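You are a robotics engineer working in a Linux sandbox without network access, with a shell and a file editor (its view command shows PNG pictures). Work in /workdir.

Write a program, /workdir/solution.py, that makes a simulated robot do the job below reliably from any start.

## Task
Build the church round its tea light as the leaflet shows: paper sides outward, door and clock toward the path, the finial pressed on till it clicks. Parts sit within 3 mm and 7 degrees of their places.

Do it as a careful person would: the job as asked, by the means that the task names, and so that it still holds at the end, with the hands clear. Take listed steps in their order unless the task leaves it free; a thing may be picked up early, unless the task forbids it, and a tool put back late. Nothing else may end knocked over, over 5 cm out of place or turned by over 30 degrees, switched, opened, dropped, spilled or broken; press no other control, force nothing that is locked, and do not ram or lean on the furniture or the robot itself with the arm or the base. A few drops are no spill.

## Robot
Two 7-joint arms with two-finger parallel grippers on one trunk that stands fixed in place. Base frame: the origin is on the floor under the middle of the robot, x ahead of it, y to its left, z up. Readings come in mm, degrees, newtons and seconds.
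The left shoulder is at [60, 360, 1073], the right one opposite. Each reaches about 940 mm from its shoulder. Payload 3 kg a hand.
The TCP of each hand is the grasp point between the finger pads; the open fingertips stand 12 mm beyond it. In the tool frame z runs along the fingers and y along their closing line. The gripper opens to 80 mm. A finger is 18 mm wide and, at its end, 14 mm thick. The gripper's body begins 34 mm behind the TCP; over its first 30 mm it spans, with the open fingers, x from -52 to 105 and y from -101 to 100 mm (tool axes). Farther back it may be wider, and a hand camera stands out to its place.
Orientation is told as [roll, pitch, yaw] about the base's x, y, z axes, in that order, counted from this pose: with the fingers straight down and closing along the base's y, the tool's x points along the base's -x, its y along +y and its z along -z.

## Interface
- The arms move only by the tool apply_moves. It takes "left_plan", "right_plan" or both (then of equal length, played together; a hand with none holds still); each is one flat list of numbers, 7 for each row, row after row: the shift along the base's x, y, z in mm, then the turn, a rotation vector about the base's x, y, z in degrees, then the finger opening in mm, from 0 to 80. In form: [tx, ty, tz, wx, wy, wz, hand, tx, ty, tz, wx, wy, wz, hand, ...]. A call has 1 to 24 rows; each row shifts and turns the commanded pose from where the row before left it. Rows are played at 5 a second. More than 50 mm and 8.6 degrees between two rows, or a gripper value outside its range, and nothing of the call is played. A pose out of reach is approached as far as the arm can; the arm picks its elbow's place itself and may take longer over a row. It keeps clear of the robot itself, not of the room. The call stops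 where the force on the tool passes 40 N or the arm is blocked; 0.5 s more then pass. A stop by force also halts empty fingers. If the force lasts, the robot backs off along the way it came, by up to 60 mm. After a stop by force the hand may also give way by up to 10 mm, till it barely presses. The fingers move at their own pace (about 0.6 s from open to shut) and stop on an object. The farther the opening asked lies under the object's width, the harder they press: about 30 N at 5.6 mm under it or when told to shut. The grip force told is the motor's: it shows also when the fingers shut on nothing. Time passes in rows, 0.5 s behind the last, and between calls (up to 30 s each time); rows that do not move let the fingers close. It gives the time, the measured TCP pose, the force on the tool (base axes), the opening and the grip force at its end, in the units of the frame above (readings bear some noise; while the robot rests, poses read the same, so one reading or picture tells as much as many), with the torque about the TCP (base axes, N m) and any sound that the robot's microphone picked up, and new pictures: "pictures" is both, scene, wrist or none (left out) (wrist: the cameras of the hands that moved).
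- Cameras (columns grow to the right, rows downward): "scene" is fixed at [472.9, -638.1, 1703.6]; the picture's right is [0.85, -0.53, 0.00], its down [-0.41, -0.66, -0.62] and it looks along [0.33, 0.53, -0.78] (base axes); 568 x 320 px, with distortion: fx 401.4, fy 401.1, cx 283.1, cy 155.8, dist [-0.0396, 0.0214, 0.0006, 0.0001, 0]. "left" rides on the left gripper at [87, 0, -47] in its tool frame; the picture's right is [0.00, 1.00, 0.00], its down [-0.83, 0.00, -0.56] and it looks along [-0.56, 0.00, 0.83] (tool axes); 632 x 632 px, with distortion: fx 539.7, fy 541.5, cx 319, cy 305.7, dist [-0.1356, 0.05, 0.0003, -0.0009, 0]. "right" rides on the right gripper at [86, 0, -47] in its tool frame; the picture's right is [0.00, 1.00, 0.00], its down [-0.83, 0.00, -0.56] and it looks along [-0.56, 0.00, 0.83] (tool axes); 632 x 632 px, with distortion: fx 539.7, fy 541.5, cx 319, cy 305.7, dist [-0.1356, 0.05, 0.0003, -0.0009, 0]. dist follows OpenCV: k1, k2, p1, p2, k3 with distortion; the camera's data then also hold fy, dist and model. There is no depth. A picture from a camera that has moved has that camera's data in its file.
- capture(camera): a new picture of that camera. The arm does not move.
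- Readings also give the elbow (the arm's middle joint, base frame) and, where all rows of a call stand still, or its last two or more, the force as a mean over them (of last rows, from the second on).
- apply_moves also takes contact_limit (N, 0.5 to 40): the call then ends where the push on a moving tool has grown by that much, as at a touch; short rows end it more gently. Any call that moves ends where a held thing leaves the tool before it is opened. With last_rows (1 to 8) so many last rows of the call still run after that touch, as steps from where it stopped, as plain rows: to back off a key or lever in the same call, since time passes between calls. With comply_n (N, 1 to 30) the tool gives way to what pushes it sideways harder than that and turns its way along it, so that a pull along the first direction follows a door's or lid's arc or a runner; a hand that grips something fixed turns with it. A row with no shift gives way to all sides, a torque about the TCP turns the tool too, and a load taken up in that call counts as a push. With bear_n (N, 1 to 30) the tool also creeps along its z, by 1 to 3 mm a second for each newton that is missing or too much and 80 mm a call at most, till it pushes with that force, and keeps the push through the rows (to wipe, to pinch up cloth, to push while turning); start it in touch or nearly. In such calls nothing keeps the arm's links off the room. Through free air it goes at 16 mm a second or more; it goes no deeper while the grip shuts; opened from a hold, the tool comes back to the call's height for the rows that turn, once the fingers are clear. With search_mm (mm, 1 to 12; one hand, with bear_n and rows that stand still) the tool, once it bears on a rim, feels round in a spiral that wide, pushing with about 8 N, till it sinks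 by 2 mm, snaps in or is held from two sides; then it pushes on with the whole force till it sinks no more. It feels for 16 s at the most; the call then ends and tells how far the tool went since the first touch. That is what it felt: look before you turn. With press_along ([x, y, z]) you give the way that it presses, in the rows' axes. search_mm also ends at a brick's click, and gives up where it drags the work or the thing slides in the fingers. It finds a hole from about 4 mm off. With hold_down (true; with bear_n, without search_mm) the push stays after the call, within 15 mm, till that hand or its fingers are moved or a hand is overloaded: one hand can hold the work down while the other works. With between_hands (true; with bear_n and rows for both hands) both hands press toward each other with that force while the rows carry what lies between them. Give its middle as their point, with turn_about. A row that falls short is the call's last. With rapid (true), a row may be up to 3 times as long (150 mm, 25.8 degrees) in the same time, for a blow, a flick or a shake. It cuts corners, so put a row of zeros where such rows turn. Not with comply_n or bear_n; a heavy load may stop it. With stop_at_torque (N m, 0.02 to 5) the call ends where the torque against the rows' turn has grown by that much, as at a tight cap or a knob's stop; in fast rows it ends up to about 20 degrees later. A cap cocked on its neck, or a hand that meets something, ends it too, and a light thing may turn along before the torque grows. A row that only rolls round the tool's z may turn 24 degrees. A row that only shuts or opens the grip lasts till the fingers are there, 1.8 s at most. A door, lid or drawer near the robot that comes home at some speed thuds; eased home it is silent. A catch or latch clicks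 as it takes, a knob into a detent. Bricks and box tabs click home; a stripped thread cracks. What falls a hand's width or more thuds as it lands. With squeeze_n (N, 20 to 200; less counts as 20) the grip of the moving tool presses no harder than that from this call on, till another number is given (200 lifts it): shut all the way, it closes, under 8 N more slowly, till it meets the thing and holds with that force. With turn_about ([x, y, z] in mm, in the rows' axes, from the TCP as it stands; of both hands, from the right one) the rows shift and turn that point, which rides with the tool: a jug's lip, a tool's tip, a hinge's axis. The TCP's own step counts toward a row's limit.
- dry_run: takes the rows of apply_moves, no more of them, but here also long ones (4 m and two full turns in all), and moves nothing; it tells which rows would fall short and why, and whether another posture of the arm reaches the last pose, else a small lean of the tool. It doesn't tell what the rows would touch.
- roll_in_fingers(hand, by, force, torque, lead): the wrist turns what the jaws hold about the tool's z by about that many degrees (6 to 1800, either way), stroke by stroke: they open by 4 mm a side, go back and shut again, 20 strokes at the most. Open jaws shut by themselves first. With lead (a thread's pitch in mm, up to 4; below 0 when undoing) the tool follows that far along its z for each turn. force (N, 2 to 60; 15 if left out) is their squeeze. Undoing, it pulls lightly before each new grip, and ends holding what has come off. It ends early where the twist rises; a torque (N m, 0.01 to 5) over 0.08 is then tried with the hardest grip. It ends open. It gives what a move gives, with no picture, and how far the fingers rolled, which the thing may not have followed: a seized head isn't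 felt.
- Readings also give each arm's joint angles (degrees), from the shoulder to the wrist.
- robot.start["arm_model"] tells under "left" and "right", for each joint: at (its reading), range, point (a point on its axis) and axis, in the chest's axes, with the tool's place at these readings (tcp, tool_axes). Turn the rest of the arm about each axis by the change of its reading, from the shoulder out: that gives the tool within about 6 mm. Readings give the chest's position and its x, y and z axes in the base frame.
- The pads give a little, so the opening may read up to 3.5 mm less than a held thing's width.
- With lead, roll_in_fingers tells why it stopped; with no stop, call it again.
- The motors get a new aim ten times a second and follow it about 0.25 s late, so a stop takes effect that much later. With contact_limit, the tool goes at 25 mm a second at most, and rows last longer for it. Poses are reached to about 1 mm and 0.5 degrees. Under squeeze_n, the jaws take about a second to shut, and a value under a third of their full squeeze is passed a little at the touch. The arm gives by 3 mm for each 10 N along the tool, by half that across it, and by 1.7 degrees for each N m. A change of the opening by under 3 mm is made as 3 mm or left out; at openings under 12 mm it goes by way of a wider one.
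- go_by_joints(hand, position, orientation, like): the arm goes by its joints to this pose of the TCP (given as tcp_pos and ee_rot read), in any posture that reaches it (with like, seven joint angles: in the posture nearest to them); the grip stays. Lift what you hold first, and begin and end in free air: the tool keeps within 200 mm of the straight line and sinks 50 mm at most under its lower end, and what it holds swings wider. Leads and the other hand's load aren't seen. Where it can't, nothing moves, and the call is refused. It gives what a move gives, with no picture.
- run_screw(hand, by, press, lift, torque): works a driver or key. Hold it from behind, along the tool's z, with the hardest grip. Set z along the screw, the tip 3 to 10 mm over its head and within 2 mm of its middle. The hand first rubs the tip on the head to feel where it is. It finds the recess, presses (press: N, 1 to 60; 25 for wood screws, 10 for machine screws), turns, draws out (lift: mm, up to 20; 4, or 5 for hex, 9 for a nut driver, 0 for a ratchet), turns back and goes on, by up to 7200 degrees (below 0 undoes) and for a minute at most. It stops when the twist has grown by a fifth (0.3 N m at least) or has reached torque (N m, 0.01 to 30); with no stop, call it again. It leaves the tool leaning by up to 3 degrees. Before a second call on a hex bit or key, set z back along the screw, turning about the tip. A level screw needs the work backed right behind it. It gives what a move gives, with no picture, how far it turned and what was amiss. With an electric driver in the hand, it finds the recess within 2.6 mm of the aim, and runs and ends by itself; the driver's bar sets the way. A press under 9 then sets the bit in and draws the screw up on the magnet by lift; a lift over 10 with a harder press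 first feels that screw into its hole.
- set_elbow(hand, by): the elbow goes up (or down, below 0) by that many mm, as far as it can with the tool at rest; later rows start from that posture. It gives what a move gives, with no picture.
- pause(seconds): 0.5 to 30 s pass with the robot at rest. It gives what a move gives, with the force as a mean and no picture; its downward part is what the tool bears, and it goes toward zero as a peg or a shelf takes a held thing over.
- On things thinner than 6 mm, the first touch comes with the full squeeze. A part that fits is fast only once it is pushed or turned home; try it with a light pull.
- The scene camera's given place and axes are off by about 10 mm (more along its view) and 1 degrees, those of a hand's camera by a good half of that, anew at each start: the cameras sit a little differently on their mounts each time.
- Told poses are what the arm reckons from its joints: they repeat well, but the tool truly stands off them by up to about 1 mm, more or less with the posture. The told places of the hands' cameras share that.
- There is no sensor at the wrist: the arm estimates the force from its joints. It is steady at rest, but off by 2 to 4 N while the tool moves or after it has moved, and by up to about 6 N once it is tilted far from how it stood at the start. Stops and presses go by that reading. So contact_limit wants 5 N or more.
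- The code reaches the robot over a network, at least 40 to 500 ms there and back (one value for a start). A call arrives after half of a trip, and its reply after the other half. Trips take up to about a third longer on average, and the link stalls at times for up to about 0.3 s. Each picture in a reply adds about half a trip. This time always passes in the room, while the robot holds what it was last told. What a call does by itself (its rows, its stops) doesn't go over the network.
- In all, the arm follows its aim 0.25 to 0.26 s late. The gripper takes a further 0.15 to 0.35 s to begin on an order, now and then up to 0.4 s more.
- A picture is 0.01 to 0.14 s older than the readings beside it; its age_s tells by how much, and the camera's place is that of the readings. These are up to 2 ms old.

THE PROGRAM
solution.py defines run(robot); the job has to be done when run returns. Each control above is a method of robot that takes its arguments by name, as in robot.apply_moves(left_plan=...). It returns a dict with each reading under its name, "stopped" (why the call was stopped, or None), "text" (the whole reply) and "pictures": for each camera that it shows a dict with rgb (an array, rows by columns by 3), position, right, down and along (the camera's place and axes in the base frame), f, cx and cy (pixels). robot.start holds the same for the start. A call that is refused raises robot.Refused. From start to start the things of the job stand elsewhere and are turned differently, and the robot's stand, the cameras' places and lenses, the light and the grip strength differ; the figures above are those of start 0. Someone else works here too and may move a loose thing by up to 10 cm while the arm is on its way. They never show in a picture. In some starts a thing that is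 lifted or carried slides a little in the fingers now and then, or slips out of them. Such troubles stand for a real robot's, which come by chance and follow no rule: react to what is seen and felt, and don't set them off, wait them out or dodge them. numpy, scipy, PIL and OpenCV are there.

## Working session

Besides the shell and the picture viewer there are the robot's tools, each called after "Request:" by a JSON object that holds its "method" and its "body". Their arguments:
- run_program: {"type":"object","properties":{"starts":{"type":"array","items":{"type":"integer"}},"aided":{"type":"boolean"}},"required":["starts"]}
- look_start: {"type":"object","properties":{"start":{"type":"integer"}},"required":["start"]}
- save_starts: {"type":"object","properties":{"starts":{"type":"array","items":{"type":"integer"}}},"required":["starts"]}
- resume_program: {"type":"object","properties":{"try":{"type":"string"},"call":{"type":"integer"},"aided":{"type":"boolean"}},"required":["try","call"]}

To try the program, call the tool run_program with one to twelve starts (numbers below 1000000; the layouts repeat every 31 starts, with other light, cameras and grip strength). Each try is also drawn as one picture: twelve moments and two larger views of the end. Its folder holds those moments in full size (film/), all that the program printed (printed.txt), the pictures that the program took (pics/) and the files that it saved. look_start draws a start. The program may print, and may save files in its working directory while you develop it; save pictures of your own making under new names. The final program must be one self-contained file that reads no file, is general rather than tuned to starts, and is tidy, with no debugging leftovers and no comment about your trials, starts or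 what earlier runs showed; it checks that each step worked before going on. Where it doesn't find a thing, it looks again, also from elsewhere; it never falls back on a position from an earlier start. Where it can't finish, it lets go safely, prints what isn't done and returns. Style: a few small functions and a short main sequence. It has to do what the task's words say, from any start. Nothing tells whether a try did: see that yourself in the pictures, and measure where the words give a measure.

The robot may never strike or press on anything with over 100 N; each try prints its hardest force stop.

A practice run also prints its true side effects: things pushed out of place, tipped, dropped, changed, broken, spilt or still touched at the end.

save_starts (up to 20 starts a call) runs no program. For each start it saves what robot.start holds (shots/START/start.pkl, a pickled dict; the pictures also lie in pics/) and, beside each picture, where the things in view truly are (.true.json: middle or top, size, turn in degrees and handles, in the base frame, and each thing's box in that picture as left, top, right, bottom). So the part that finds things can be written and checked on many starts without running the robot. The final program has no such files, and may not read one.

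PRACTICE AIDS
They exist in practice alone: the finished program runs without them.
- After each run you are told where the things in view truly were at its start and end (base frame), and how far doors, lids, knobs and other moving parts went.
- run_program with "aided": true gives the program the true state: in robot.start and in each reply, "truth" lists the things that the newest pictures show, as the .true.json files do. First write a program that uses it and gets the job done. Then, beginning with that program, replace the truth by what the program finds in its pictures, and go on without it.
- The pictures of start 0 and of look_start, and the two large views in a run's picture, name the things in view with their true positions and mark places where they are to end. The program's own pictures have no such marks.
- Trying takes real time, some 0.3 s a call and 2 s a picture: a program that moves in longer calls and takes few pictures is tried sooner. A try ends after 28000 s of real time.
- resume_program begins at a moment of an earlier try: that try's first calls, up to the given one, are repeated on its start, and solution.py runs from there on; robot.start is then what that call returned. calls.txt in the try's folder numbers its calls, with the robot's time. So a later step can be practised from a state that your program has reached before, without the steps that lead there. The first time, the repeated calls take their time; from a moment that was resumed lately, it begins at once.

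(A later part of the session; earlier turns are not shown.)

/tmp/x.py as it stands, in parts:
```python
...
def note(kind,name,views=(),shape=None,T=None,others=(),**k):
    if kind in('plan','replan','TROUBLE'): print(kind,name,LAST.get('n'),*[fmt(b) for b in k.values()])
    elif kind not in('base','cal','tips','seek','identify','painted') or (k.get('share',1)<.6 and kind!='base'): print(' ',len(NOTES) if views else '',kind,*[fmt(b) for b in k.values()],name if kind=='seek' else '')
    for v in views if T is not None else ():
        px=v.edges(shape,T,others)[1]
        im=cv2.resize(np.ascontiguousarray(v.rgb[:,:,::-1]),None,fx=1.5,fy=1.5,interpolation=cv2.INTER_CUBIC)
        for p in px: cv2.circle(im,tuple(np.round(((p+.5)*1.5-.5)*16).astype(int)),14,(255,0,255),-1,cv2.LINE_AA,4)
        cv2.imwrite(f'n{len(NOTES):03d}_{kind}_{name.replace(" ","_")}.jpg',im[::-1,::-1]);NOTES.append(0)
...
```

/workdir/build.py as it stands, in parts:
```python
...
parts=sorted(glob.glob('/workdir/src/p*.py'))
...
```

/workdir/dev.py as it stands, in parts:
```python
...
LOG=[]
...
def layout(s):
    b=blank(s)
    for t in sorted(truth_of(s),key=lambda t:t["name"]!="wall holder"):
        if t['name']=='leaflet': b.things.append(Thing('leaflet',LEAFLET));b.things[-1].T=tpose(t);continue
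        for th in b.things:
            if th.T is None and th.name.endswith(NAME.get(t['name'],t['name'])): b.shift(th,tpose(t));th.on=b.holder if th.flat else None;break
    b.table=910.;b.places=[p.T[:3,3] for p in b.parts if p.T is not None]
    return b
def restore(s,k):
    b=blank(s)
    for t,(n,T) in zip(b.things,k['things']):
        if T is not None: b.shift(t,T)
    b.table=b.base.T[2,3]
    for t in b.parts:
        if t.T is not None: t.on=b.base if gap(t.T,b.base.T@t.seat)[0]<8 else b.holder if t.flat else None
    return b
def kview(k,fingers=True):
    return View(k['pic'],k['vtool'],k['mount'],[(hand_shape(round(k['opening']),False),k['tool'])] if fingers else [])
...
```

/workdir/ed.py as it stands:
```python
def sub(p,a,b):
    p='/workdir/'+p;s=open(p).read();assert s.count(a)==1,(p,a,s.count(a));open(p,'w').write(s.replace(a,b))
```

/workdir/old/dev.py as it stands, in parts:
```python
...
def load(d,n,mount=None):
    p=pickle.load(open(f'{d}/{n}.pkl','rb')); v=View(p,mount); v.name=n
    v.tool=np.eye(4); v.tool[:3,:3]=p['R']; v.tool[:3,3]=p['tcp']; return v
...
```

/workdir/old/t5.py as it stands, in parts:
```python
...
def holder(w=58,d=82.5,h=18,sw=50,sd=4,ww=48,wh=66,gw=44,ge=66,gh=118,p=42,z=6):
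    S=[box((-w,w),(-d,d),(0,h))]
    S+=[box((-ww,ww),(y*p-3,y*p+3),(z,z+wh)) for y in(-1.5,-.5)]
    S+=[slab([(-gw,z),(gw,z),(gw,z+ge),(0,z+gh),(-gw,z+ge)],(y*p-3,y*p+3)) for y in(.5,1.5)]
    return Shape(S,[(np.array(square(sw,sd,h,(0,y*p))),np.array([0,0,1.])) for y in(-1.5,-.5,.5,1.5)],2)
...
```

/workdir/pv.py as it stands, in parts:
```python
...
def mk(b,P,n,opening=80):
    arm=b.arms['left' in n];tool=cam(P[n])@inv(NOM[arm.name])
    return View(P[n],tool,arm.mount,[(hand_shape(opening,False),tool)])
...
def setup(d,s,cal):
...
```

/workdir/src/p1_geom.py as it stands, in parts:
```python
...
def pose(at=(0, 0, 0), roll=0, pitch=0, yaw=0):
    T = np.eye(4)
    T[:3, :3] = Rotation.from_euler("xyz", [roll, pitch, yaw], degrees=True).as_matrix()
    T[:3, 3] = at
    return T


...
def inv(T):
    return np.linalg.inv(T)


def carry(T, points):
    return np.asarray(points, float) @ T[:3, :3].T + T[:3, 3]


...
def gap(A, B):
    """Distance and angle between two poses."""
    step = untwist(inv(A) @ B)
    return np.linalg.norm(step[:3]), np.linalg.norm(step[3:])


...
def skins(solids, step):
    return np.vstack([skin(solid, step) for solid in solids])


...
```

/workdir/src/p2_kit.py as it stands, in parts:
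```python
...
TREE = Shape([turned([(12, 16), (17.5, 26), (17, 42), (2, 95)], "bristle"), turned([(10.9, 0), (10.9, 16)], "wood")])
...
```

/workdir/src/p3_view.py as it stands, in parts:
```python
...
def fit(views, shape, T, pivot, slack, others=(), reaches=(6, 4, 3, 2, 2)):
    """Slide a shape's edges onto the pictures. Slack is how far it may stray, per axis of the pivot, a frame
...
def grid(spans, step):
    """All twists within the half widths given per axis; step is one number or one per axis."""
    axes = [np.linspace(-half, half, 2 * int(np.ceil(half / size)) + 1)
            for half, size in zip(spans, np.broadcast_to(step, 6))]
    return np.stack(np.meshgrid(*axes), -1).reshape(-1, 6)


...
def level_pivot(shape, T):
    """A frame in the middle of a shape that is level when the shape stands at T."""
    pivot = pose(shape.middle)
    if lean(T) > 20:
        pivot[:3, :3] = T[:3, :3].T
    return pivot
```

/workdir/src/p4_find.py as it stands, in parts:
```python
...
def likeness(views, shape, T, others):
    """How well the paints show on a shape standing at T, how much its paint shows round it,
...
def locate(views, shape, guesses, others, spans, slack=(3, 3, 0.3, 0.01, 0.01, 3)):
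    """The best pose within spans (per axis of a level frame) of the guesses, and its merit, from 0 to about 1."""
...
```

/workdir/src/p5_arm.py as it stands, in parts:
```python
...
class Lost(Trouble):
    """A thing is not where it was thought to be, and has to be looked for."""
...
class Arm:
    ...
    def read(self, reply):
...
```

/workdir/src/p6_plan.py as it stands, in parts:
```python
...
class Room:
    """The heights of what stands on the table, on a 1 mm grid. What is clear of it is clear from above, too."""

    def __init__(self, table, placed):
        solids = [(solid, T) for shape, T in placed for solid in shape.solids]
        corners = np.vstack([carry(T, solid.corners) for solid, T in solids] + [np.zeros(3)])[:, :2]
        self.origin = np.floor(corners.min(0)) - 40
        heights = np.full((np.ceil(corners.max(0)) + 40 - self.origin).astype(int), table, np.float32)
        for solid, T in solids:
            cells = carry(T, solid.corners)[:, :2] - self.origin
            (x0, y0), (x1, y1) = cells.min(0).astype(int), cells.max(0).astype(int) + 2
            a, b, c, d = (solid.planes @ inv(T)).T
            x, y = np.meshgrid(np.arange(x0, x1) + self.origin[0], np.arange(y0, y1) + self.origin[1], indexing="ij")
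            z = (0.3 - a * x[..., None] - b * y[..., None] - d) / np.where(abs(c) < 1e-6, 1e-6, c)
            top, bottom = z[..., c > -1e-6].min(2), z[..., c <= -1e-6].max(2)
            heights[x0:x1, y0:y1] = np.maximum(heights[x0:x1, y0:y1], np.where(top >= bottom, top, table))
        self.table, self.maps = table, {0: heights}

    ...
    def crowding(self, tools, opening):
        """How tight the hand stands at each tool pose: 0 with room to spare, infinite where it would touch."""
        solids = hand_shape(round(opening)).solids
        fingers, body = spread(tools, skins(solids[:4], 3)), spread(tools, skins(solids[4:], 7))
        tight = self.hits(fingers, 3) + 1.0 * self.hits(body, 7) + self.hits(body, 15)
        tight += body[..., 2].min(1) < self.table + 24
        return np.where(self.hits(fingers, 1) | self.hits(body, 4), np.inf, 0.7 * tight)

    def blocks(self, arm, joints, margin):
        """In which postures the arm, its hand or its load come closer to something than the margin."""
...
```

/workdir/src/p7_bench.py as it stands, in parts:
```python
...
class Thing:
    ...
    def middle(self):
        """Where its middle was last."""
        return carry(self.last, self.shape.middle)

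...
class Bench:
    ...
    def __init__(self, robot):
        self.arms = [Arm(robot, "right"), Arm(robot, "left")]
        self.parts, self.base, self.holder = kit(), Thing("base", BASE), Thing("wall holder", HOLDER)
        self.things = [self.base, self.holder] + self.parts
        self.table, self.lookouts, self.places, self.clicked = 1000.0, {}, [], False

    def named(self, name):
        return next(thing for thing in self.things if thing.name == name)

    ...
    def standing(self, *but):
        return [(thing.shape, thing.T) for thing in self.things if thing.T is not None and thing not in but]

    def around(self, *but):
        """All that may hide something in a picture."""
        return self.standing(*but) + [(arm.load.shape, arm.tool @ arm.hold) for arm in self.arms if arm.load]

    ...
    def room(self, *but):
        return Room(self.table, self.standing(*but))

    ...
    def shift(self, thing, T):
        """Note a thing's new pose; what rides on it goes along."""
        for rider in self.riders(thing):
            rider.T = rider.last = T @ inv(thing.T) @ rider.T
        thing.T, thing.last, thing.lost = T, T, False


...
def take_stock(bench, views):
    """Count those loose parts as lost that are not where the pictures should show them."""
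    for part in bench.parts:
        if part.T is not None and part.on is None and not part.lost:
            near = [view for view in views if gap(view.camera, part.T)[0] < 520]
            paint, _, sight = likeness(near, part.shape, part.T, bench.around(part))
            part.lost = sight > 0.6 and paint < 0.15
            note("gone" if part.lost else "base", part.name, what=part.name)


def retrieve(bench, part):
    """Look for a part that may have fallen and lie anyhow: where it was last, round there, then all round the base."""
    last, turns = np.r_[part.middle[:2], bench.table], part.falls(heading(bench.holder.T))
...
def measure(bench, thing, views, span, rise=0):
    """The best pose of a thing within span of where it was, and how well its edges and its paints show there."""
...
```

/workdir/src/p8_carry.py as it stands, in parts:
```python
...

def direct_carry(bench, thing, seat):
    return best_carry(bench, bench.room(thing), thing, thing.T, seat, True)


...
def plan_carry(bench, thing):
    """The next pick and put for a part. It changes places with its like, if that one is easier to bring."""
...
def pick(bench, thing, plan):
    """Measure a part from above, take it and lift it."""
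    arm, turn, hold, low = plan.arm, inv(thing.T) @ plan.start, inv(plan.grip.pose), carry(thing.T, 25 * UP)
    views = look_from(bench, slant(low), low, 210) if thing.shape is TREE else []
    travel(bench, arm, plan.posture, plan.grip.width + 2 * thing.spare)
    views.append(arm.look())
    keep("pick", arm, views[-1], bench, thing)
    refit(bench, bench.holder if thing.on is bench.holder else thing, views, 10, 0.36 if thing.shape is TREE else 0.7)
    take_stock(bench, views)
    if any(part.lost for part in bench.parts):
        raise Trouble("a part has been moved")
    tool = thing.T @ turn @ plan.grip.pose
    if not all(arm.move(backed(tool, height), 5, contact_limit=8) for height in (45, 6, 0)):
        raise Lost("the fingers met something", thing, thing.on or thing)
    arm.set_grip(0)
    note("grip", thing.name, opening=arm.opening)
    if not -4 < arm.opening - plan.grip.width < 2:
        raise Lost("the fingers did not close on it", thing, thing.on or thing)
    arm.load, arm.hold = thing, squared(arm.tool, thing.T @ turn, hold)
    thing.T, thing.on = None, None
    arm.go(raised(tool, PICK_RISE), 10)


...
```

```bash
cd /workdir && cat build.py; grep -n "keep(" src/*.py; cat dev.py; python3 - <<'E'
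import pickle,glob,collections
for f in sorted(glob.glob('runs/03[3-9]*/kept.pkl'))[-14:]:
    k=pickle.load(open(f,'rb'));print(f,collections.Counter(x['when'] for x in k))
E
ls runs | cut -d_ -f1 | uniq -c | tail -14 | tr '\n' ' '; df -h . | tail -1
```

```text
import sys,glob,re
parts=sorted(glob.glob('/workdir/src/p*.py'))
txt='\n\n'.join(open(f).read().rstrip('\n')+'\n' for f in parts)
if len(sys.argv)>1 and sys.argv[1]!='-': txt+='\n\n'+open(sys.argv[1]).read()
else:
    txt=''.join(l for l in txt.splitlines(True) if not re.match(r'\s*(note|keep)\(',l))
    for i,l in enumerate(txt.split('\n')):
        if len(l)>120: print('long',i+1,l[:60])
open('/workdir/solution.py','w').write(txt)
compile(txt,'solution.py','exec');print(len(txt.split('\n')),'lines')
src/p8_carry.py:150:    keep("shown", arm, view, bench)
src/p8_carry.py:168:    keep("pick", arm, views[-1], bench, thing)
src/p8_carry.py:223:        keep("hover", arm, view, bench)
src/p8_carry.py:270:    keep("placed", arm, view, bench, thing)
import pickle,glob,json,sys,time
import numpy as np, cv2
for f in sorted(glob.glob('/workdir/src/p*.py')): exec(open(f).read(),globals())
np.set_printoptions(precision=2,suppress=True,linewidth=180)
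LOG=[]
def note(*a,**k): LOG.append((a[:2],k))
def keep(*a,**k): pass
class R: pass
NAME={'battery tea light':'tea light','church roof':'roof','snowy tree':'tree','church base':'base'}
def tpose(t):
    if t['name']=='finial' and t['tilt']>20: return pose(list(t['centre'][:2])+[919],pitch=t['tilt'],yaw=t['yaw'])@pose((0,0,-15))
    T=pose(list(t['centre'][:2])+[t['foot_top_z'][0]],yaw=t['yaw'])
    return T@pose((0,-96,0)) if t['name']=='leaflet' else T
def truth_of(s):
    out=[]
    for f in glob.glob(f'/workdir/shots/{s%31}/pics/*.true.json'):
        d=json.load(open(f));d=d if isinstance(d,list) else d['things']
        out+=[t for t in d if 'size' in t and 'yaw' in t and not any(o['name']==t['name'] and o['centre']==t['centre'] for o in out)]
    return out
def blank(s):
    r=R();r.start=pickle.load(open(f'/workdir/shots/{s%31}/start.pkl','rb'));b=Bench(r)
    for a in b.arms: a.calibrated=not(s%31==19 and a.name=='left')
    return b
def layout(s):
    b=blank(s)
    for t in sorted(truth_of(s),key=lambda t:t["name"]!="wall holder"):
        if t['name']=='leaflet': b.things.append(Thing('leaflet',LEAFLET));b.things[-1].T=tpose(t);continue
        for th in b.things:
            if th.T is None and th.name.endswith(NAME.get(t['name'],t['name'])): b.shift(th,tpose(t));th.on=b.holder if th.flat else None;break
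    b.table=910.;b.places=[p.T[:3,3] for p in b.parts if p.T is not None]
    return b
def restore(s,k):
    b=blank(s)
    for t,(n,T) in zip(b.things,k['things']):
        if T is not None: b.shift(t,T)
    b.table=b.base.T[2,3]
    for t in b.parts:
        if t.T is not None: t.on=b.base if gap(t.T,b.base.T@t.seat)[0]<8 else b.holder if t.flat else None
    return b
def kview(k,fingers=True):
    return View(k['pic'],k['vtool'],k['mount'],[(hand_shape(round(k['opening']),False),k['tool'])] if fingers else [])
def draw(v,items,zoom=1,crop=None,half=None):
    im=cv2.resize(np.ascontiguousarray(v.rgb[:,:,::-1]),None,fx=zoom,fy=zoom,interpolation=cv2.INTER_CUBIC)
    for sh,T in items:
        for p in v.edges(sh,T)[1]: cv2.circle(im,tuple(np.round(((p+.5)*zoom-.5)*16).astype(int)),12 if zoom>1.5 else 8,(255,0,255),-1,cv2.LINE_AA,4)
    if crop is not None:
        c=v.project(np.array([crop],float))[0]*zoom;im=cv2.getRectSubPix(im,(2*half,2*half),(round(c[0])+.5,round(c[1])+.5))
    return np.ascontiguousarray(im[::-1,::-1])
def sheet(ims,out='my/a.png',cols=3):
    ims=list(ims)
    while len(ims)%cols: ims.append(ims[0]*0)
    cv2.imwrite(out,np.vstack([np.hstack(ims[i:i+cols]) for i in range(0,len(ims),cols)]))
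runs/038_start4/kept.pkl Counter({'pick': 6, 'hover': 4, 'placed': 4})
runs/038_start5/kept.pkl Counter({'pick': 5, 'hover': 2, 'placed': 2})
runs/038_start6/kept.pkl Counter({'pick': 6, 'hover': 4, 'placed': 4})
runs/038_start7/kept.pkl Counter({'pick': 4, 'hover': 2, 'placed': 2})
runs/039_start222/kept.pkl Counter({'pick': 14, 'hover': 14, 'placed': 12})
runs/039_start223/kept.pkl Counter({'pick': 13, 'hover': 12, 'placed': 12})
runs/039_start224/kept.pkl Counter({'pick': 12, 'hover': 12, 'placed': 12})
runs/039_start225/kept.pkl Counter({'pick': 14, 'hover': 14, 'placed': 14})
runs/039_start226/kept.pkl Counter({'pick': 13, 'placed': 13, 'hover': 12})
runs/039_start227/kept.pkl Counter({'pick': 12, 'hover': 12, 'placed': 12})
runs/039_start228/kept.pkl Counter({'pick': 12, 'hover': 12, 'placed': 12})
runs/039_start229/kept.pkl Counter({'hover': 14, 'pick': 12, 'placed': 12})
runs/039_start230/kept.pkl Counter({'pick': 12, 'hover': 12, 'placed': 12})
runs/039_start231/kept.pkl Counter({'pick': 12, 'hover': 12, 'placed': 12})
     10 025       1 026       1 028       6 029       2 030       8 031       2 033       4 034      12 035       1 036       6 038      10 039      10 040 /dev/vda        252G   11G   71G  13% /
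```

```bash
cd /workdir && python3 - <<'E'
import cv2,numpy as np
ims=[cv2.resize(cv2.imread(f'runs/040_start240/pics/{n}.png'),(480,480))[::-1,::-1] for n in('073_right','085_right','089_right')]
cv2.imwrite('my/a.png',np.hstack(ims))
E
```

```text
(no output)
```

View /workdir/my/a.png

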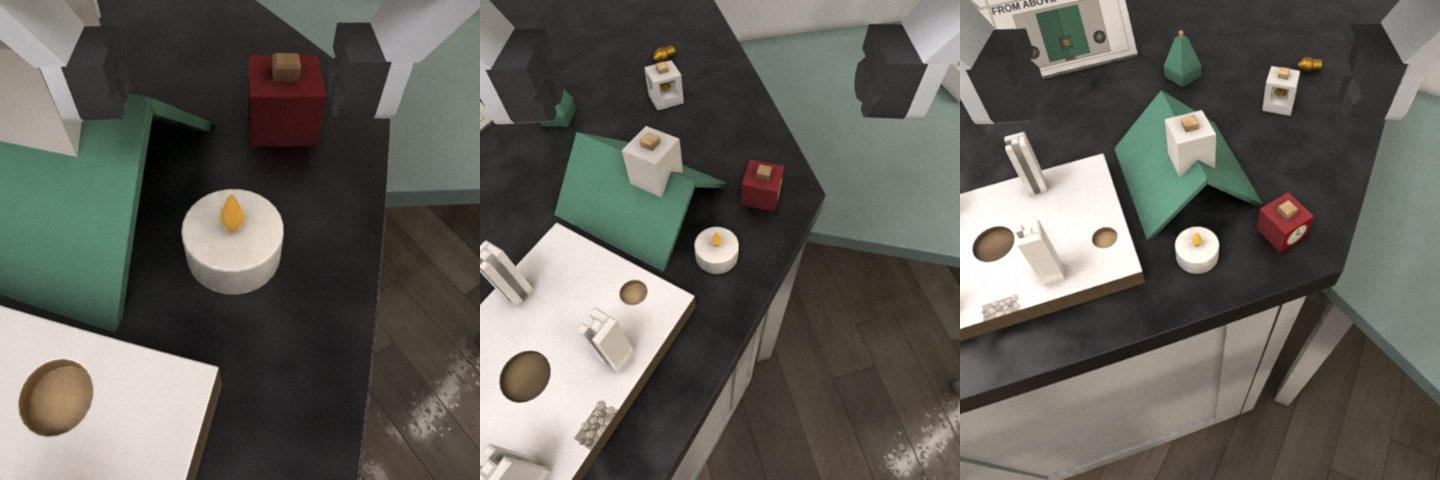

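```bash
cd /workdir && cp -r src bak/src_040 && cat > t10.py <<'E'
from dev import *
rng=np.random.default_rng(0)
rows=[]
for f in sorted(glob.glob('runs/039*/kept.pkl')):
    s=int(f.split('start')[1].split('/')[0])
    for k in pickle.load(open(f,'rb')):
        if k['when']!='pick': continue
        b=restore(s,k);v=kview(k)
        for p in b.parts:
            if p.T is None or p.on is not None or p.name==k['name']: continue
            d=np.linalg.norm((p.middle-k['tool'][:3,3])[:2])
            if gap(v.camera,p.T)[0]>520: continue
            o=b.around(p);paint,halo,sight=likeness([v],p.shape,p.T,o)
            if sight<0.15: continue
            T0=p.T.copy();t=time.time()
            res=[]
            for off in (0,8,20,35):
                a=rng.uniform(0,6.28);T=pose((off*np.cos(a),off*np.sin(a),0))@T0
                Tf,sh=fit([v],p.shape,T,level_pivot(p.shape,T),(3,3,.3,.01,.01,3),o)
                pa,ha,si=likeness([v],p.shape,Tf,o)
                res+=[sh,pa,ha,gap(Tf,T0)[0]]
            rows.append((p.name,s,d,sight,*res))
pickle.dump(rows,open('my/rows.pkl','wb'))
import collections
for n in dict.fromkeys(r[0] for r in rows):
    R=np.array([r[2:] for r in rows if r[0]==n]);print(n,len(R))
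    for lo,hi in((.15,.4),(.4,2)):
        Q=R[(R[:,1]>=lo)&(R[:,1]<hi)]
        if len(Q):
            print('  sight',lo,len(Q),*[f'| {off}: '+str(np.percentile((Q[:,2+4*i]+Q[:,3+4*i]-Q[:,4+4*i])/2,[0,10,50,90,100])) for i,off in enumerate((0,8,20,35))],'err',np.percentile(Q[:,5],[50,100]))
E
time python3 t10.py
```

```text
clock block 12
  sight 0.4 12 | 0: [0.72 0.82 0.85 0.88 0.89] | 8: [-0.01  0.13  0.26  0.44  0.49] | 20: [-0.02 -0.    0.09  0.21  0.25] | 35: [-0.1  -0.04  0.01  0.16  0.18] err [0.91 2.35]
first tree 9
  sight 0.15 3 | 0: [0.3  0.35 0.57 0.69 0.72] | 8: [0.16 0.17 0.23 0.35 0.38] | 20: [0.05 0.05 0.06 0.27 0.32] | 35: [-0.03 -0.02  0.    0.02  0.02] err [0.69 1.23]
  sight 0.4 6 | 0: [0.55 0.56 0.59 0.66 0.67] | 8: [0.14 0.15 0.32 0.38 0.38] | 20: [0.09 0.09 0.17 0.29 0.29] | 35: [-0.03 -0.02  0.    0.05  0.05] err [0.65 1.1 ]
second tree 23
  sight 0.15 6 | 0: [0.43 0.48 0.6  0.65 0.68] | 8: [0.09 0.13 0.25 0.46 0.46] | 20: [0.   0.04 0.13 0.2  0.22] | 35: [-0.17 -0.1   0.    0.03  0.06] err [1.25 2.2 ]
  sight 0.4 17 | 0: [0.3  0.41 0.62 0.7  0.73] | 8: [0.1  0.13 0.2  0.36 0.5 ] | 20: [-0.01  0.07  0.17  0.29  0.43] | 35: [-0.31 -0.03  0.04  0.1   0.12] err [0.52 3.22]
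spire 15
  sight 0.15 4 | 0: [0.77 0.8  0.9  0.94 0.96] | 8: [0.39 0.4  0.46 0.59 0.62] | 20: [0.09 0.1  0.17 0.3  0.33] | 35: [-0.08 -0.06 -0.01  0.08  0.11] err [1.41 2.96]
  sight 0.4 11 | 0: [0.83 0.84 0.89 0.92 0.93] | 8: [-0.05 -0.02  0.17  0.52  0.93] | 20: [-0.1  -0.08  0.04  0.23  0.28] | 35: [-0.04 -0.01  0.02  0.07  0.26] err [0.87 1.33]
finial 14
  sight 0.15 3 | 0: [0.36 0.41 0.62 0.62 0.62] | 8: [0.21 0.21 0.23 0.26 0.26] | 20: [-0.01  0.03  0.18  0.21  0.21] | 35: [0.   0.01 0.03 0.04 0.04] err [1.06 1.52]
  sight 0.4 11 | 0: [0.44 0.57 0.74 0.81 0.82] | 8: [0.1  0.1  0.21 0.4  0.45] | 20: [0.   0.   0.05 0.12 0.21] | 35: [-0.04 -0.02 -0.    0.09  0.09] err [1.   1.37]
belfry 4
  sight 0.15 2 | 0: [0.83 0.84 0.88 0.92 0.93] | 8: [0.04 0.07 0.22 0.36 0.4 ] | 20: [-0.02 -0.    0.08  0.16  0.19] | 35: [-0.01 -0.01  0.    0.02  0.02] err [1.17 1.57]
  sight 0.4 2 | 0: [0.75 0.76 0.77 0.78 0.78] | 8: [0.24 0.25 0.28 0.32 0.33] | 20: [0.2  0.23 0.33 0.43 0.46] | 35: [-0.02 -0.    0.07  0.15  0.17] err [1.46 1.59]
roof 5
  sight 0.15 3 | 0: [0.67 0.72 0.92 0.96 0.97] | 8: [0.04 0.05 0.1  0.37 0.44] | 20: [0.03 0.05 0.11 0.2  0.23] | 35: [0.1  0.11 0.12 0.13 0.13] err [1.03 1.61]
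  sight 0.4 2 | 0: [0.7  0.71 0.72 0.73 0.73] | 8: [0.32 0.32 0.35 0.38 0.39] | 20: [0.04 0.06 0.13 0.19 0.21] | 35: [-0.03 -0.01  0.08  0.18  0.2 ] err [1.01 1.31]
real	0m32.132s
user	0m29.887s
sys	0m0.931s
```

```bash
cd /workdir && python3 - <<'E'
import glob,re,ast,numpy as np
seen=set()
for f in sorted(glob.glob('runs/*/log.txt')):
    L=open(f).read().split('\n')
    for i,l in enumerate(L):
        if 'MOVED' in l and 'tilt 0' in l:
            m=re.match(r'\s*MOVED (.*?) \[(.*?)\] \[(.*?)\].*call (\d+)',l)
            a,b=[np.array(x.split(),float) for x in m.group(2,3)]
            before=' '.join(L[max(0,i-6):i])
            if a[2]==b[2] and 'slip' not in before and 'DROP' not in before:
                key=(f.split('start')[1],m.group(1))
                if key in seen: continue
                seen.add(key)
                plan=[x for x in L[:i] if x.startswith('plan')]
                print(f.split('/')[1],m.group(1),a[:2],(b-a)[:2],round(np.linalg.norm(b-a)),'call',m.group(4),'|',plan[-1][:30] if plan else '')
E
ls runs/*/kept.pkl | wc -l
```

```text
025_start112 battery tea light [ 171. -559.] [  35. -226.] 229 call 55 | plan tea light 34 r 7.26 30.0 
025_start119 clock block [ 597. -313.] [-4. 73.] 73 call 289 | plan clock block 282 r 0.0 0.0
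029_start4 church roof [ 718. -230.] [ 65. -14.] 66 call 68 | plan tea light 59 r 0.0 0.0 Fa
031_start203 church roof [ 792. -301.] [61. 25.] 66 call 283 | plan roof 274 r 0.0 0.0 False
031_start205 battery tea light [ 171. -559.] [ -27. -243.] 244 call 59 | plan tea light 38 r 7.08 30.0 
039_start222 battery tea light [ 561. -189.] [ 11. -28.] 30 call 56 | plan tea light 48 l 0.0 0.0 Fa
039_start223 church roof [ 716. -270.] [95. -6.] 95 call 258 | plan roof 249 r 0.0 0.0 False
41
```

```bash
cd /workdir && cat > t11.py <<'E'
from dev import *
seed=int(sys.argv[1]);rng=np.random.default_rng(seed)
def foot(sh,T): return carry(T,skins(sh.solids,4))[:,:2]
from scipy.spatial import cKDTree
t0=time.time();n=bad=0
while time.time()-t0<float(sys.argv[2]):
    s=int(rng.integers(31));b=layout(s)
    if any(p.T is None for p in b.parts) or b.holder.T is None: continue
    loose=[p for p in b.parts if not p.flat]
    p=loose[rng.integers(len(loose))] if rng.random()<.5 else loose[rng.integers(2)]
    tree=cKDTree(np.vstack([foot(sh,T) for sh,T in b.standing(p)]))
    for _ in range(200):
        a=rng.uniform(0,6.28);d=rng.uniform(20,100);T=pose((d*np.cos(a),d*np.sin(a),0))@p.T
        c=tree.query(foot(p.shape,T))[0].min()
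        # keep to the kit's side of the counter's front edge
        if 14<c<28 and carry(inv(b.base.T),carry(T,p.shape.middle))[1]>-105: break
    else: continue
    b.shift(p,T);n+=1;moved=p.middle.copy();msg=''
    for q in b.parts:
        if np.linalg.norm((q.middle-moved)[:2])<200 and b.parts.index(q)<=b.parts.index(p)+(q.shape is TREE):
            for attempt in range(2):
                try:
                    pk,pt=plan_carry(b,q)
                    if attempt or not pt.seated: msg+=f' {q.name}:{"tight" if attempt else ""}{"" if pt.seated else "via"}'
                    break
                except Lost: q.lost=False
            else: msg+=f' {q.name}:FAIL';bad+=1
        b.shift(q,b.base.T@q.seat);q.on=b.base;q.done=True
    if 'FAIL' in msg or 'tight' in msg: print(s,p.name,moved[:2].round(),round(c),msg,flush=True)
print(n,bad)
E
(OMP_NUM_THREADS=1 python3 t11.py 1 420 > my/f1.txt 2>&1 &) ; OMP_NUM_THREADS=1 python3 t11.py 2 420 > my/f2.txt 2>&1; sleep 15; cat my/f1.txt my/f2.txt
```

```text
14 finial [ 759. -120.] 17  finial:FAIL
11 finial [ 848. -385.] 20  finial:FAIL
21 clock block [ 931. -498.] 22  clock block:FAIL
445 3
11 finial [ 856. -395.] 27  finial:FAIL
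18 finial [ 792. -169.] 16  spire:tight
13 first tree [590. 286.] 25  first window wall:FAIL
9 finial [ 615. -231.] 23  finial:FAIL
508 3
```

```bash
cd /workdir && cat > t10.py <<'E'
from dev import *
rng=np.random.default_rng(0)
rows=[]
for f in sorted(glob.glob('runs/*/kept.pkl'))[int(sys.argv[1])::2]:
    s=int(f.split('start')[1].split('/')[0])
    if f.split('/')[1][:3] in('036','038'): continue
    for k in pickle.load(open(f,'rb')):
        if k['when']!='pick' or not k['truth']: continue
        b=restore(s,k);v=kview(k)
        for p in b.parts:
            if p.T is None or p.on is not None or p.name==k['name']: continue
            d=np.linalg.norm((p.middle-k['tool'][:3,3])[:2])
            if gap(v.camera,p.T)[0]>520: continue
            o=b.around(p);paint,halo,sight=likeness([v],p.shape,p.T,o)
            if sight<0.15: continue
            c=[np.linalg.norm((t['centre']-p.middle)[:2]) for t in k['truth'] if 'centre' in t]
            T0=p.T.copy();t=time.time()
            res=[]
            for off in (0,12,24,40):
                a=rng.uniform(0,6.28);p.T=pose((off*np.cos(a),off*np.sin(a),0))@T0
                Tf,sh,pa=measure(b,p,[v],4)
                pa,ha,si=likeness([v],p.shape,Tf,o)
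                res+=[sh,pa,ha,si]
            p.T=T0
            rows.append((p.name.split()[-1],f,d,sight,min(c),(time.time()-t)/4,*res))
pickle.dump(rows,open(f'my/rows{sys.argv[1]}.pkl','wb'))
E
(OMP_NUM_THREADS=1 python3 t10.py 0 &) ; OMP_NUM_THREADS=1 python3 t10.py 1; sleep 20; cat > t10b.py <<'E'
import pickle,numpy as np
np.set_printoptions(precision=2,suppress=True,linewidth=200)
rows=sum((pickle.load(open(f'my/rows{i}.pkl','rb')) for i in(0,1)),[])
for n in dict.fromkeys(r[0] for r in rows):
    R=np.array([r[2:] for r in rows if r[0]==n]);print(n,len(R),'moved',(R[:,2]>5).sum(),'t',R[:,3].mean());R=R[R[:,2]<=5]
    for lo,hi in((.15,.4),(.4,2)):
        Q=R[(R[:,1]>=lo)&(R[:,1]<hi)]
        if len(Q):
            for nm,fn in(('sh',lambda s,p,h:s),('all',lambda s,p,h:(s+p-h)/2)):
                print('  ',lo,len(Q),nm,*[f'| {off}: '+str(np.percentile(fn(*Q[:,4+4*i:7+4*i].T),[0,5,50] if not off else [50,90,100])) for i,off in enumerate((0,12,24,40))])
E
python3 t10b.py
```

```text
roof 24 moved 0 t 0.17409188052018484
   0.15 16 sh | 0: [0.83 0.85 0.95] | 12: [0.43 0.58 0.75] | 24: [0.12 0.56 0.67] | 40: [0.1  0.22 0.34]
   0.15 16 all | 0: [0.62 0.66 0.88] | 12: [0.41 0.58 0.78] | 24: [0.11 0.52 0.68] | 40: [0.08 0.24 0.27]
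   0.4 8 sh | 0: [0.85 0.85 0.88] | 12: [0.35 0.47 0.53] | 24: [0.19 0.35 0.38] | 40: [0.15 0.27 0.38]
   0.4 8 all | 0: [0.68 0.69 0.74] | 12: [0.35 0.43 0.47] | 24: [0.18 0.24 0.28] | 40: [0.14 0.24 0.31]
block 35 moved 0 t 0.1544653160231454
   0.4 35 sh | 0: [0.81 0.88 0.94] | 12: [0.35 0.42 0.56] | 24: [0.25 0.34 0.4 ] | 40: [0.2  0.38 0.5 ]
   0.4 35 all | 0: [0.74 0.81 0.85] | 12: [0.3  0.48 0.54] | 24: [0.14 0.23 0.27] | 40: [0.03 0.19 0.27]
spire 60 moved 0 t 0.1370769013961156
   0.15 13 sh | 0: [0.79 0.82 0.94] | 12: [0.41 0.59 0.76] | 24: [0.1  0.36 0.9 ] | 40: [0.11 0.34 0.4 ]
   0.15 13 all | 0: [0.77 0.77 0.89] | 12: [0.42 0.6  0.63] | 24: [0.1  0.21 0.51] | 40: [0.   0.08 0.15]
   0.4 47 sh | 0: [0.7  0.77 0.95] | 12: [0.25 0.61 1.  ] | 24: [0.17 0.37 0.76] | 40: [0.19 0.38 0.59]
   0.4 47 all | 0: [0.68 0.71 0.88] | 12: [0.27 0.68 0.93] | 24: [0.11 0.26 0.61] | 40: [0.01 0.21 0.58]
tree 102 moved 0 t 0.12933549577114628
   0.15 27 sh | 0: [0.47 0.53 0.74] | 12: [0.44 0.7  0.83] | 24: [0.26 0.57 0.73] | 40: [0.08 0.42 0.61]
   0.15 27 all | 0: [0.23 0.34 0.6 ] | 12: [0.31 0.52 0.74] | 24: [0.11 0.28 0.37] | 40: [0.03 0.29 0.36]
   0.4 75 sh | 0: [0.46 0.52 0.67] | 12: [0.43 0.62 0.72] | 24: [0.33 0.56 0.73] | 40: [0.21 0.5  1.  ]
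   0.4 75 all | 0: [0.3  0.41 0.63] | 12: [0.3  0.45 0.72] | 24: [0.14 0.27 0.45] | 40: [0.04 0.18 0.52]
belfry 27 moved 0 t 0.1352120461287322
   0.15 10 sh | 0: [0.49 0.69 0.98] | 12: [0.5  0.82 0.88] | 24: [0.32 0.46 0.54] | 40: [0.15 0.37 0.6 ]
   0.15 10 all | 0: [0.59 0.68 0.88] | 12: [0.44 0.84 0.85] | 24: [0.21 0.35 0.4 ] | 40: [0.02 0.18 0.3 ]
   0.4 17 sh | 0: [0.65 0.69 0.87] | 12: [0.4  0.51 0.54] | 24: [0.23 0.46 0.55] | 40: [0.23 0.47 0.5 ]
   0.4 17 all | 0: [0.65 0.71 0.8 ] | 12: [0.31 0.46 0.55] | 24: [0.14 0.27 0.47] | 40: [0.06 0.22 0.29]
finial 60 moved 7 t 0.1240810493628184
   0.15 7 sh | 0: [0.67 0.73 0.92] | 12: [0.34 0.65 0.68] | 24: [0.   0.36 0.5 ] | 40: [0.   0.32 0.5 ]
   0.15 7 all | 0: [0.58 0.59 0.64] | 12: [0.27 0.63 0.74] | 24: [0.   0.19 0.25] | 40: [0.   0.14 0.25]
   0.4 46 sh | 0: [0.64 0.71 0.81] | 12: [0.32 0.49 0.9 ] | 24: [0.15 0.38 0.6 ] | 40: [0.05 0.29 0.4 ]
   0.4 46 all | 0: [0.62 0.64 0.73] | 12: [0.23 0.49 0.61] | 24: [0.01 0.18 0.34] | 40: [0.01 0.14 0.19]
```

```bash
cd /workdir && grep -n "def take_stock" -A 10 src/p7_bench.py && python3 - <<'E'
from ed import sub
sub('src/p7_bench.py','''    for part in bench.parts:
        if part.T is not None and part.on is None and not part.lost:
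            near = [view for view in views if gap(view.camera, part.T)[0] < 520]
            paint, _, sight = likeness(near, part.shape, part.T, bench.around(part))
            part.lost = sight > 0.6 and paint < 0.15
''','''    for part in bench.parts:
        if part.T is not None and part.on is None and not part.lost:
            near, others = [view for view in views if gap(view.camera, part.T)[0] < 520], bench.around(part)
            shown = min(1, likeness(near, part.shape, part.T, others)[2] / 0.4)
            if shown > (0.99 if part.shape is TREE else 0.35):
                merit = locate(near, part.shape, [part.T], others, (4, 4, 0, 0, 0, 3))[0] / shown
                part.lost = merit < (0.27 if part.shape is TREE else 0.52) * 0.85 ** part.misses
                part.misses += part.lost
                note("stock", part.name, who=part.name, n=len(near), shown=shown, merit=merit, lost=bool(part.lost))
''')
sub('src/p6_plan.py','''    """The heights of what stands on the table, on a 1 mm grid. What is clear of it is clear from above, too."""

    def __init__(self, table, placed):''','''    """The heights of what stands on the table, on a 1 mm grid. What is clear of it is clear from above, too.
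    Snags are the tool poses on the way to which the fingers have met something."""

    def __init__(self, table, placed, snags=()):''')
sub('src/p6_plan.py','self.table, self.maps = table, {0: heights}','self.table, self.maps, self.snags = table, {0: heights}, snags')
sub('src/p6_plan.py','''        tight += body[..., 2].min(1) < self.table + 24
''','''        tight += body[..., 2].min(1) < self.table + 24
        for snag in self.snags:
            tight += 3 * (np.linalg.norm(tools - snag, axis=1)[:, 3] < 20) * (abs(tools[:, :, 1] @ snag[:, 1]) > 0.85)
''')
sub('src/p7_bench.py','self.table, self.lookouts, self.places, self.clicked = 1000.0, {}, [], False','self.table, self.lookouts, self.places, self.snags, self.clicked = 1000.0, {}, [], [], False')
sub('src/p7_bench.py','return Room(self.table, self.standing(*but))','return Room(self.table, self.standing(*but), self.snags)')
sub('src/p8_carry.py','''        raise Lost("the fingers met something"''','''        bench.snags.append(tool)
        raise Lost("the fingers met something"''')
sub('src/p8_carry.py','''def direct_carry(bench, thing, seat):
''','''def direct_carry(bench, thing, seat):
    """The carry straight to a part's seat."""
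''')
E
python3 build.py; sed -n 158,182p src/p8_carry.py
cat > t12.py <<'E'
from pv import *
b,P=setup('040_start240',240,dict(left=['030','035','041','044'],right=['055','057','061','067']))
L=layout(240)
for t,u in zip(b.things,L.things): b.shift(t,u.T);t.on=b.holder if t.flat else None
for names in(['073'],['085','089','094']):
    for t in b.things: t.lost=False;t.misses=0
    LOG.clear();t0=time.time();take_stock(b,[mk(b,P,n+'_right',54 if len(names)==1 else 80) for n in names]);print(time.time()-t0)
    for l in LOG: print(l[1])
for t in b.things: t.lost=False
pk,pt=plan_carry(b,b.parts[0]);tool=pk.start@pk.grip.pose;print(pk.arm.name,tool[:3,1],tool[:3,2]);b.snags.append(tool)
pk,pt=plan_carry(b,b.parts[0]);tool=pk.start@pk.grip.pose;print(pk.arm.name,tool[:3,1],tool[:3,2])
b.snags.clear();r=b.named('roof');b.shift(r,pose((-17,16,0))@r.T)
pk,pt=plan_carry(b,b.parts[0]);tool=pk.start@pk.grip.pose;print(pk.arm.name,tool[:3,1],tool[:3,2],pt.seated)
E
python3 t12.py
```

```text
366:def take_stock(bench, views):
367-    """Count those loose parts as lost that are not where the pictures should show them."""
368-    for part in bench.parts:
369-        if part.T is not None and part.on is None and not part.lost:
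370-            near = [view for view in views if gap(view.camera, part.T)[0] < 520]
371-            paint, _, sight = likeness(near, part.shape, part.T, bench.around(part))
372-            part.lost = sight > 0.6 and paint < 0.15
373-            note("gone" if part.lost else "base", part.name, what=part.name)
374-
375-
376-def retrieve(bench, part):
1841 lines
# ---------------------------------------------------------------- picking and putting

NEAR_MISSES = (0, 2, -2, 4, -4)


def pick(bench, thing, plan):
    """Measure a part from above, take it and lift it."""
    arm, turn, hold, low = plan.arm, inv(thing.T) @ plan.start, inv(plan.grip.pose), carry(thing.T, 25 * UP)
    views = look_from(bench, slant(low), low, 210) if thing.shape is TREE else []
    travel(bench, arm, plan.posture, plan.grip.width + 2 * thing.spare)
    views.append(arm.look())
    keep("pick", arm, views[-1], bench, thing)
    refit(bench, bench.holder if thing.on is bench.holder else thing, views, 10, 0.36 if thing.shape is TREE else 0.7)
    take_stock(bench, views)
    if any(part.lost for part in bench.parts):
        raise Trouble("a part has been moved")
    tool = thing.T @ turn @ plan.grip.pose
    if not all(arm.move(backed(tool, height), 5, contact_limit=8) for height in (45, 6, 0)):
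        bench.snags.append(tool)
        raise Lost("the fingers met something", thing, thing.on or thing)
    arm.set_grip(0)
    note("grip", thing.name, opening=arm.opening)
    if not -4 < arm.opening - plan.grip.width < 2:
        raise Lost("the fingers did not close on it", thing, thing.on or thing)
    arm.load, arm.hold = thing, squared(arm.tool, thing.T @ turn, hold)
left False [0.85, 0.81, 0.87, 0.84] [ 2.42 -6.63 -1.53  0.89  0.39  0.01] [651.12 -31.14 909.85]
right True [0.8, 0.85, 0.85, 0.9] [-1.35  1.47 -8.49  0.83  0.07  0.52] [650.25 -32.69 909.45]
1.0105047225952148
{'who': 'tea light', 'n': 1, 'shown': 1, 'merit': np.float64(0.8633575882703325), 'lost': False}
{'what': 'tea light'}
{'who': 'roof', 'n': 1, 'shown': np.float64(0.8792947558770343), 'merit': np.float64(0.03467544968814664), 'lost': True}
{'what': 'roof'}
{'who': 'clock block', 'n': 1, 'shown': 1, 'merit': np.float64(0.8214127767705212), 'lost': False}
{'what': 'clock block'}
{'what': 'belfry'}
{'what': 'spire'}
{'what': 'finial'}
{'what': 'first tree'}
{'what': 'second tree'}
2.591632604598999
{'who': 'tea light', 'n': 3, 'shown': 1, 'merit': np.float64(0.7840338489412954), 'lost': False}
{'what': 'tea light'}
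{'who': 'roof', 'n': 3, 'shown': 1, 'merit': np.float64(0.12527660043706904), 'lost': True}
{'what': 'roof'}
{'who': 'clock block', 'n': 3, 'shown': 1, 'merit': np.float64(0.8028486470497902), 'lost': False}
{'what': 'clock block'}
{'what': 'belfry'}
{'what': 'spire'}
{'what': 'finial'}
{'what': 'first tree'}
{'what': 'second tree'}
right [0.97 0.26 0.  ] [ 0. -0. -1.]
left [-0.26  0.97  0.  ] [ 0.  0. -1.]
left [-0.  1.  0.] [ 0. -0. -1.] True
```

```bash
cd /workdir && python3 - <<'E'
from ed import sub
sub('src/p7_bench.py','''            note("gone" if part.lost else "base", part.name, what=part.name)
''','')
sub('src/p7_bench.py','''def take_stock(bench, views):
    """Count those loose parts as lost that are not where the pictures should show them."""
    for part in bench.parts:
        if part.T is not None and part.on is None and not part.lost:''','''def take_stock(bench, views, *but):
    """Count those loose parts as lost that are not where the pictures should show them."""
    for part in bench.parts:
        if part.T is not None and part.on is None and not part.lost and part not in but:''')
sub('src/p7_bench.py','note("stock", part.name,','note("gone" if part.lost else "stock", part.name,')
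sub('src/p8_carry.py','''    take_stock(bench, views)
''','''    take_stock(bench, views, thing)
''')
E
python3 build.py x_log.py; grep -n "def take_stock" -A 12 solution.py
```

```text
1926 lines
1366:def take_stock(bench, views, *but):
1367-    """Count those loose parts as lost that are not where the pictures should show them."""
1368-    for part in bench.parts:
1369-        if part.T is not None and part.on is None and not part.lost and part not in but:
1370-            near, others = [view for view in views if gap(view.camera, part.T)[0] < 520], bench.around(part)
1371-            shown = min(1, likeness(near, part.shape, part.T, others)[2] / 0.4)
1372-            if shown > (0.99 if part.shape is TREE else 0.35):
1373-                merit = locate(near, part.shape, [part.T], others, (4, 4, 0, 0, 0, 3))[0] / shown
1374-                part.lost = merit < (0.27 if part.shape is TREE else 0.52) * 0.85 ** part.misses
1375-                part.misses += part.lost
1376-                note("gone" if part.lost else "stock", part.name, who=part.name, n=len(near), shown=shown, merit=merit, lost=bool(part.lost))
1377-
1378-
```

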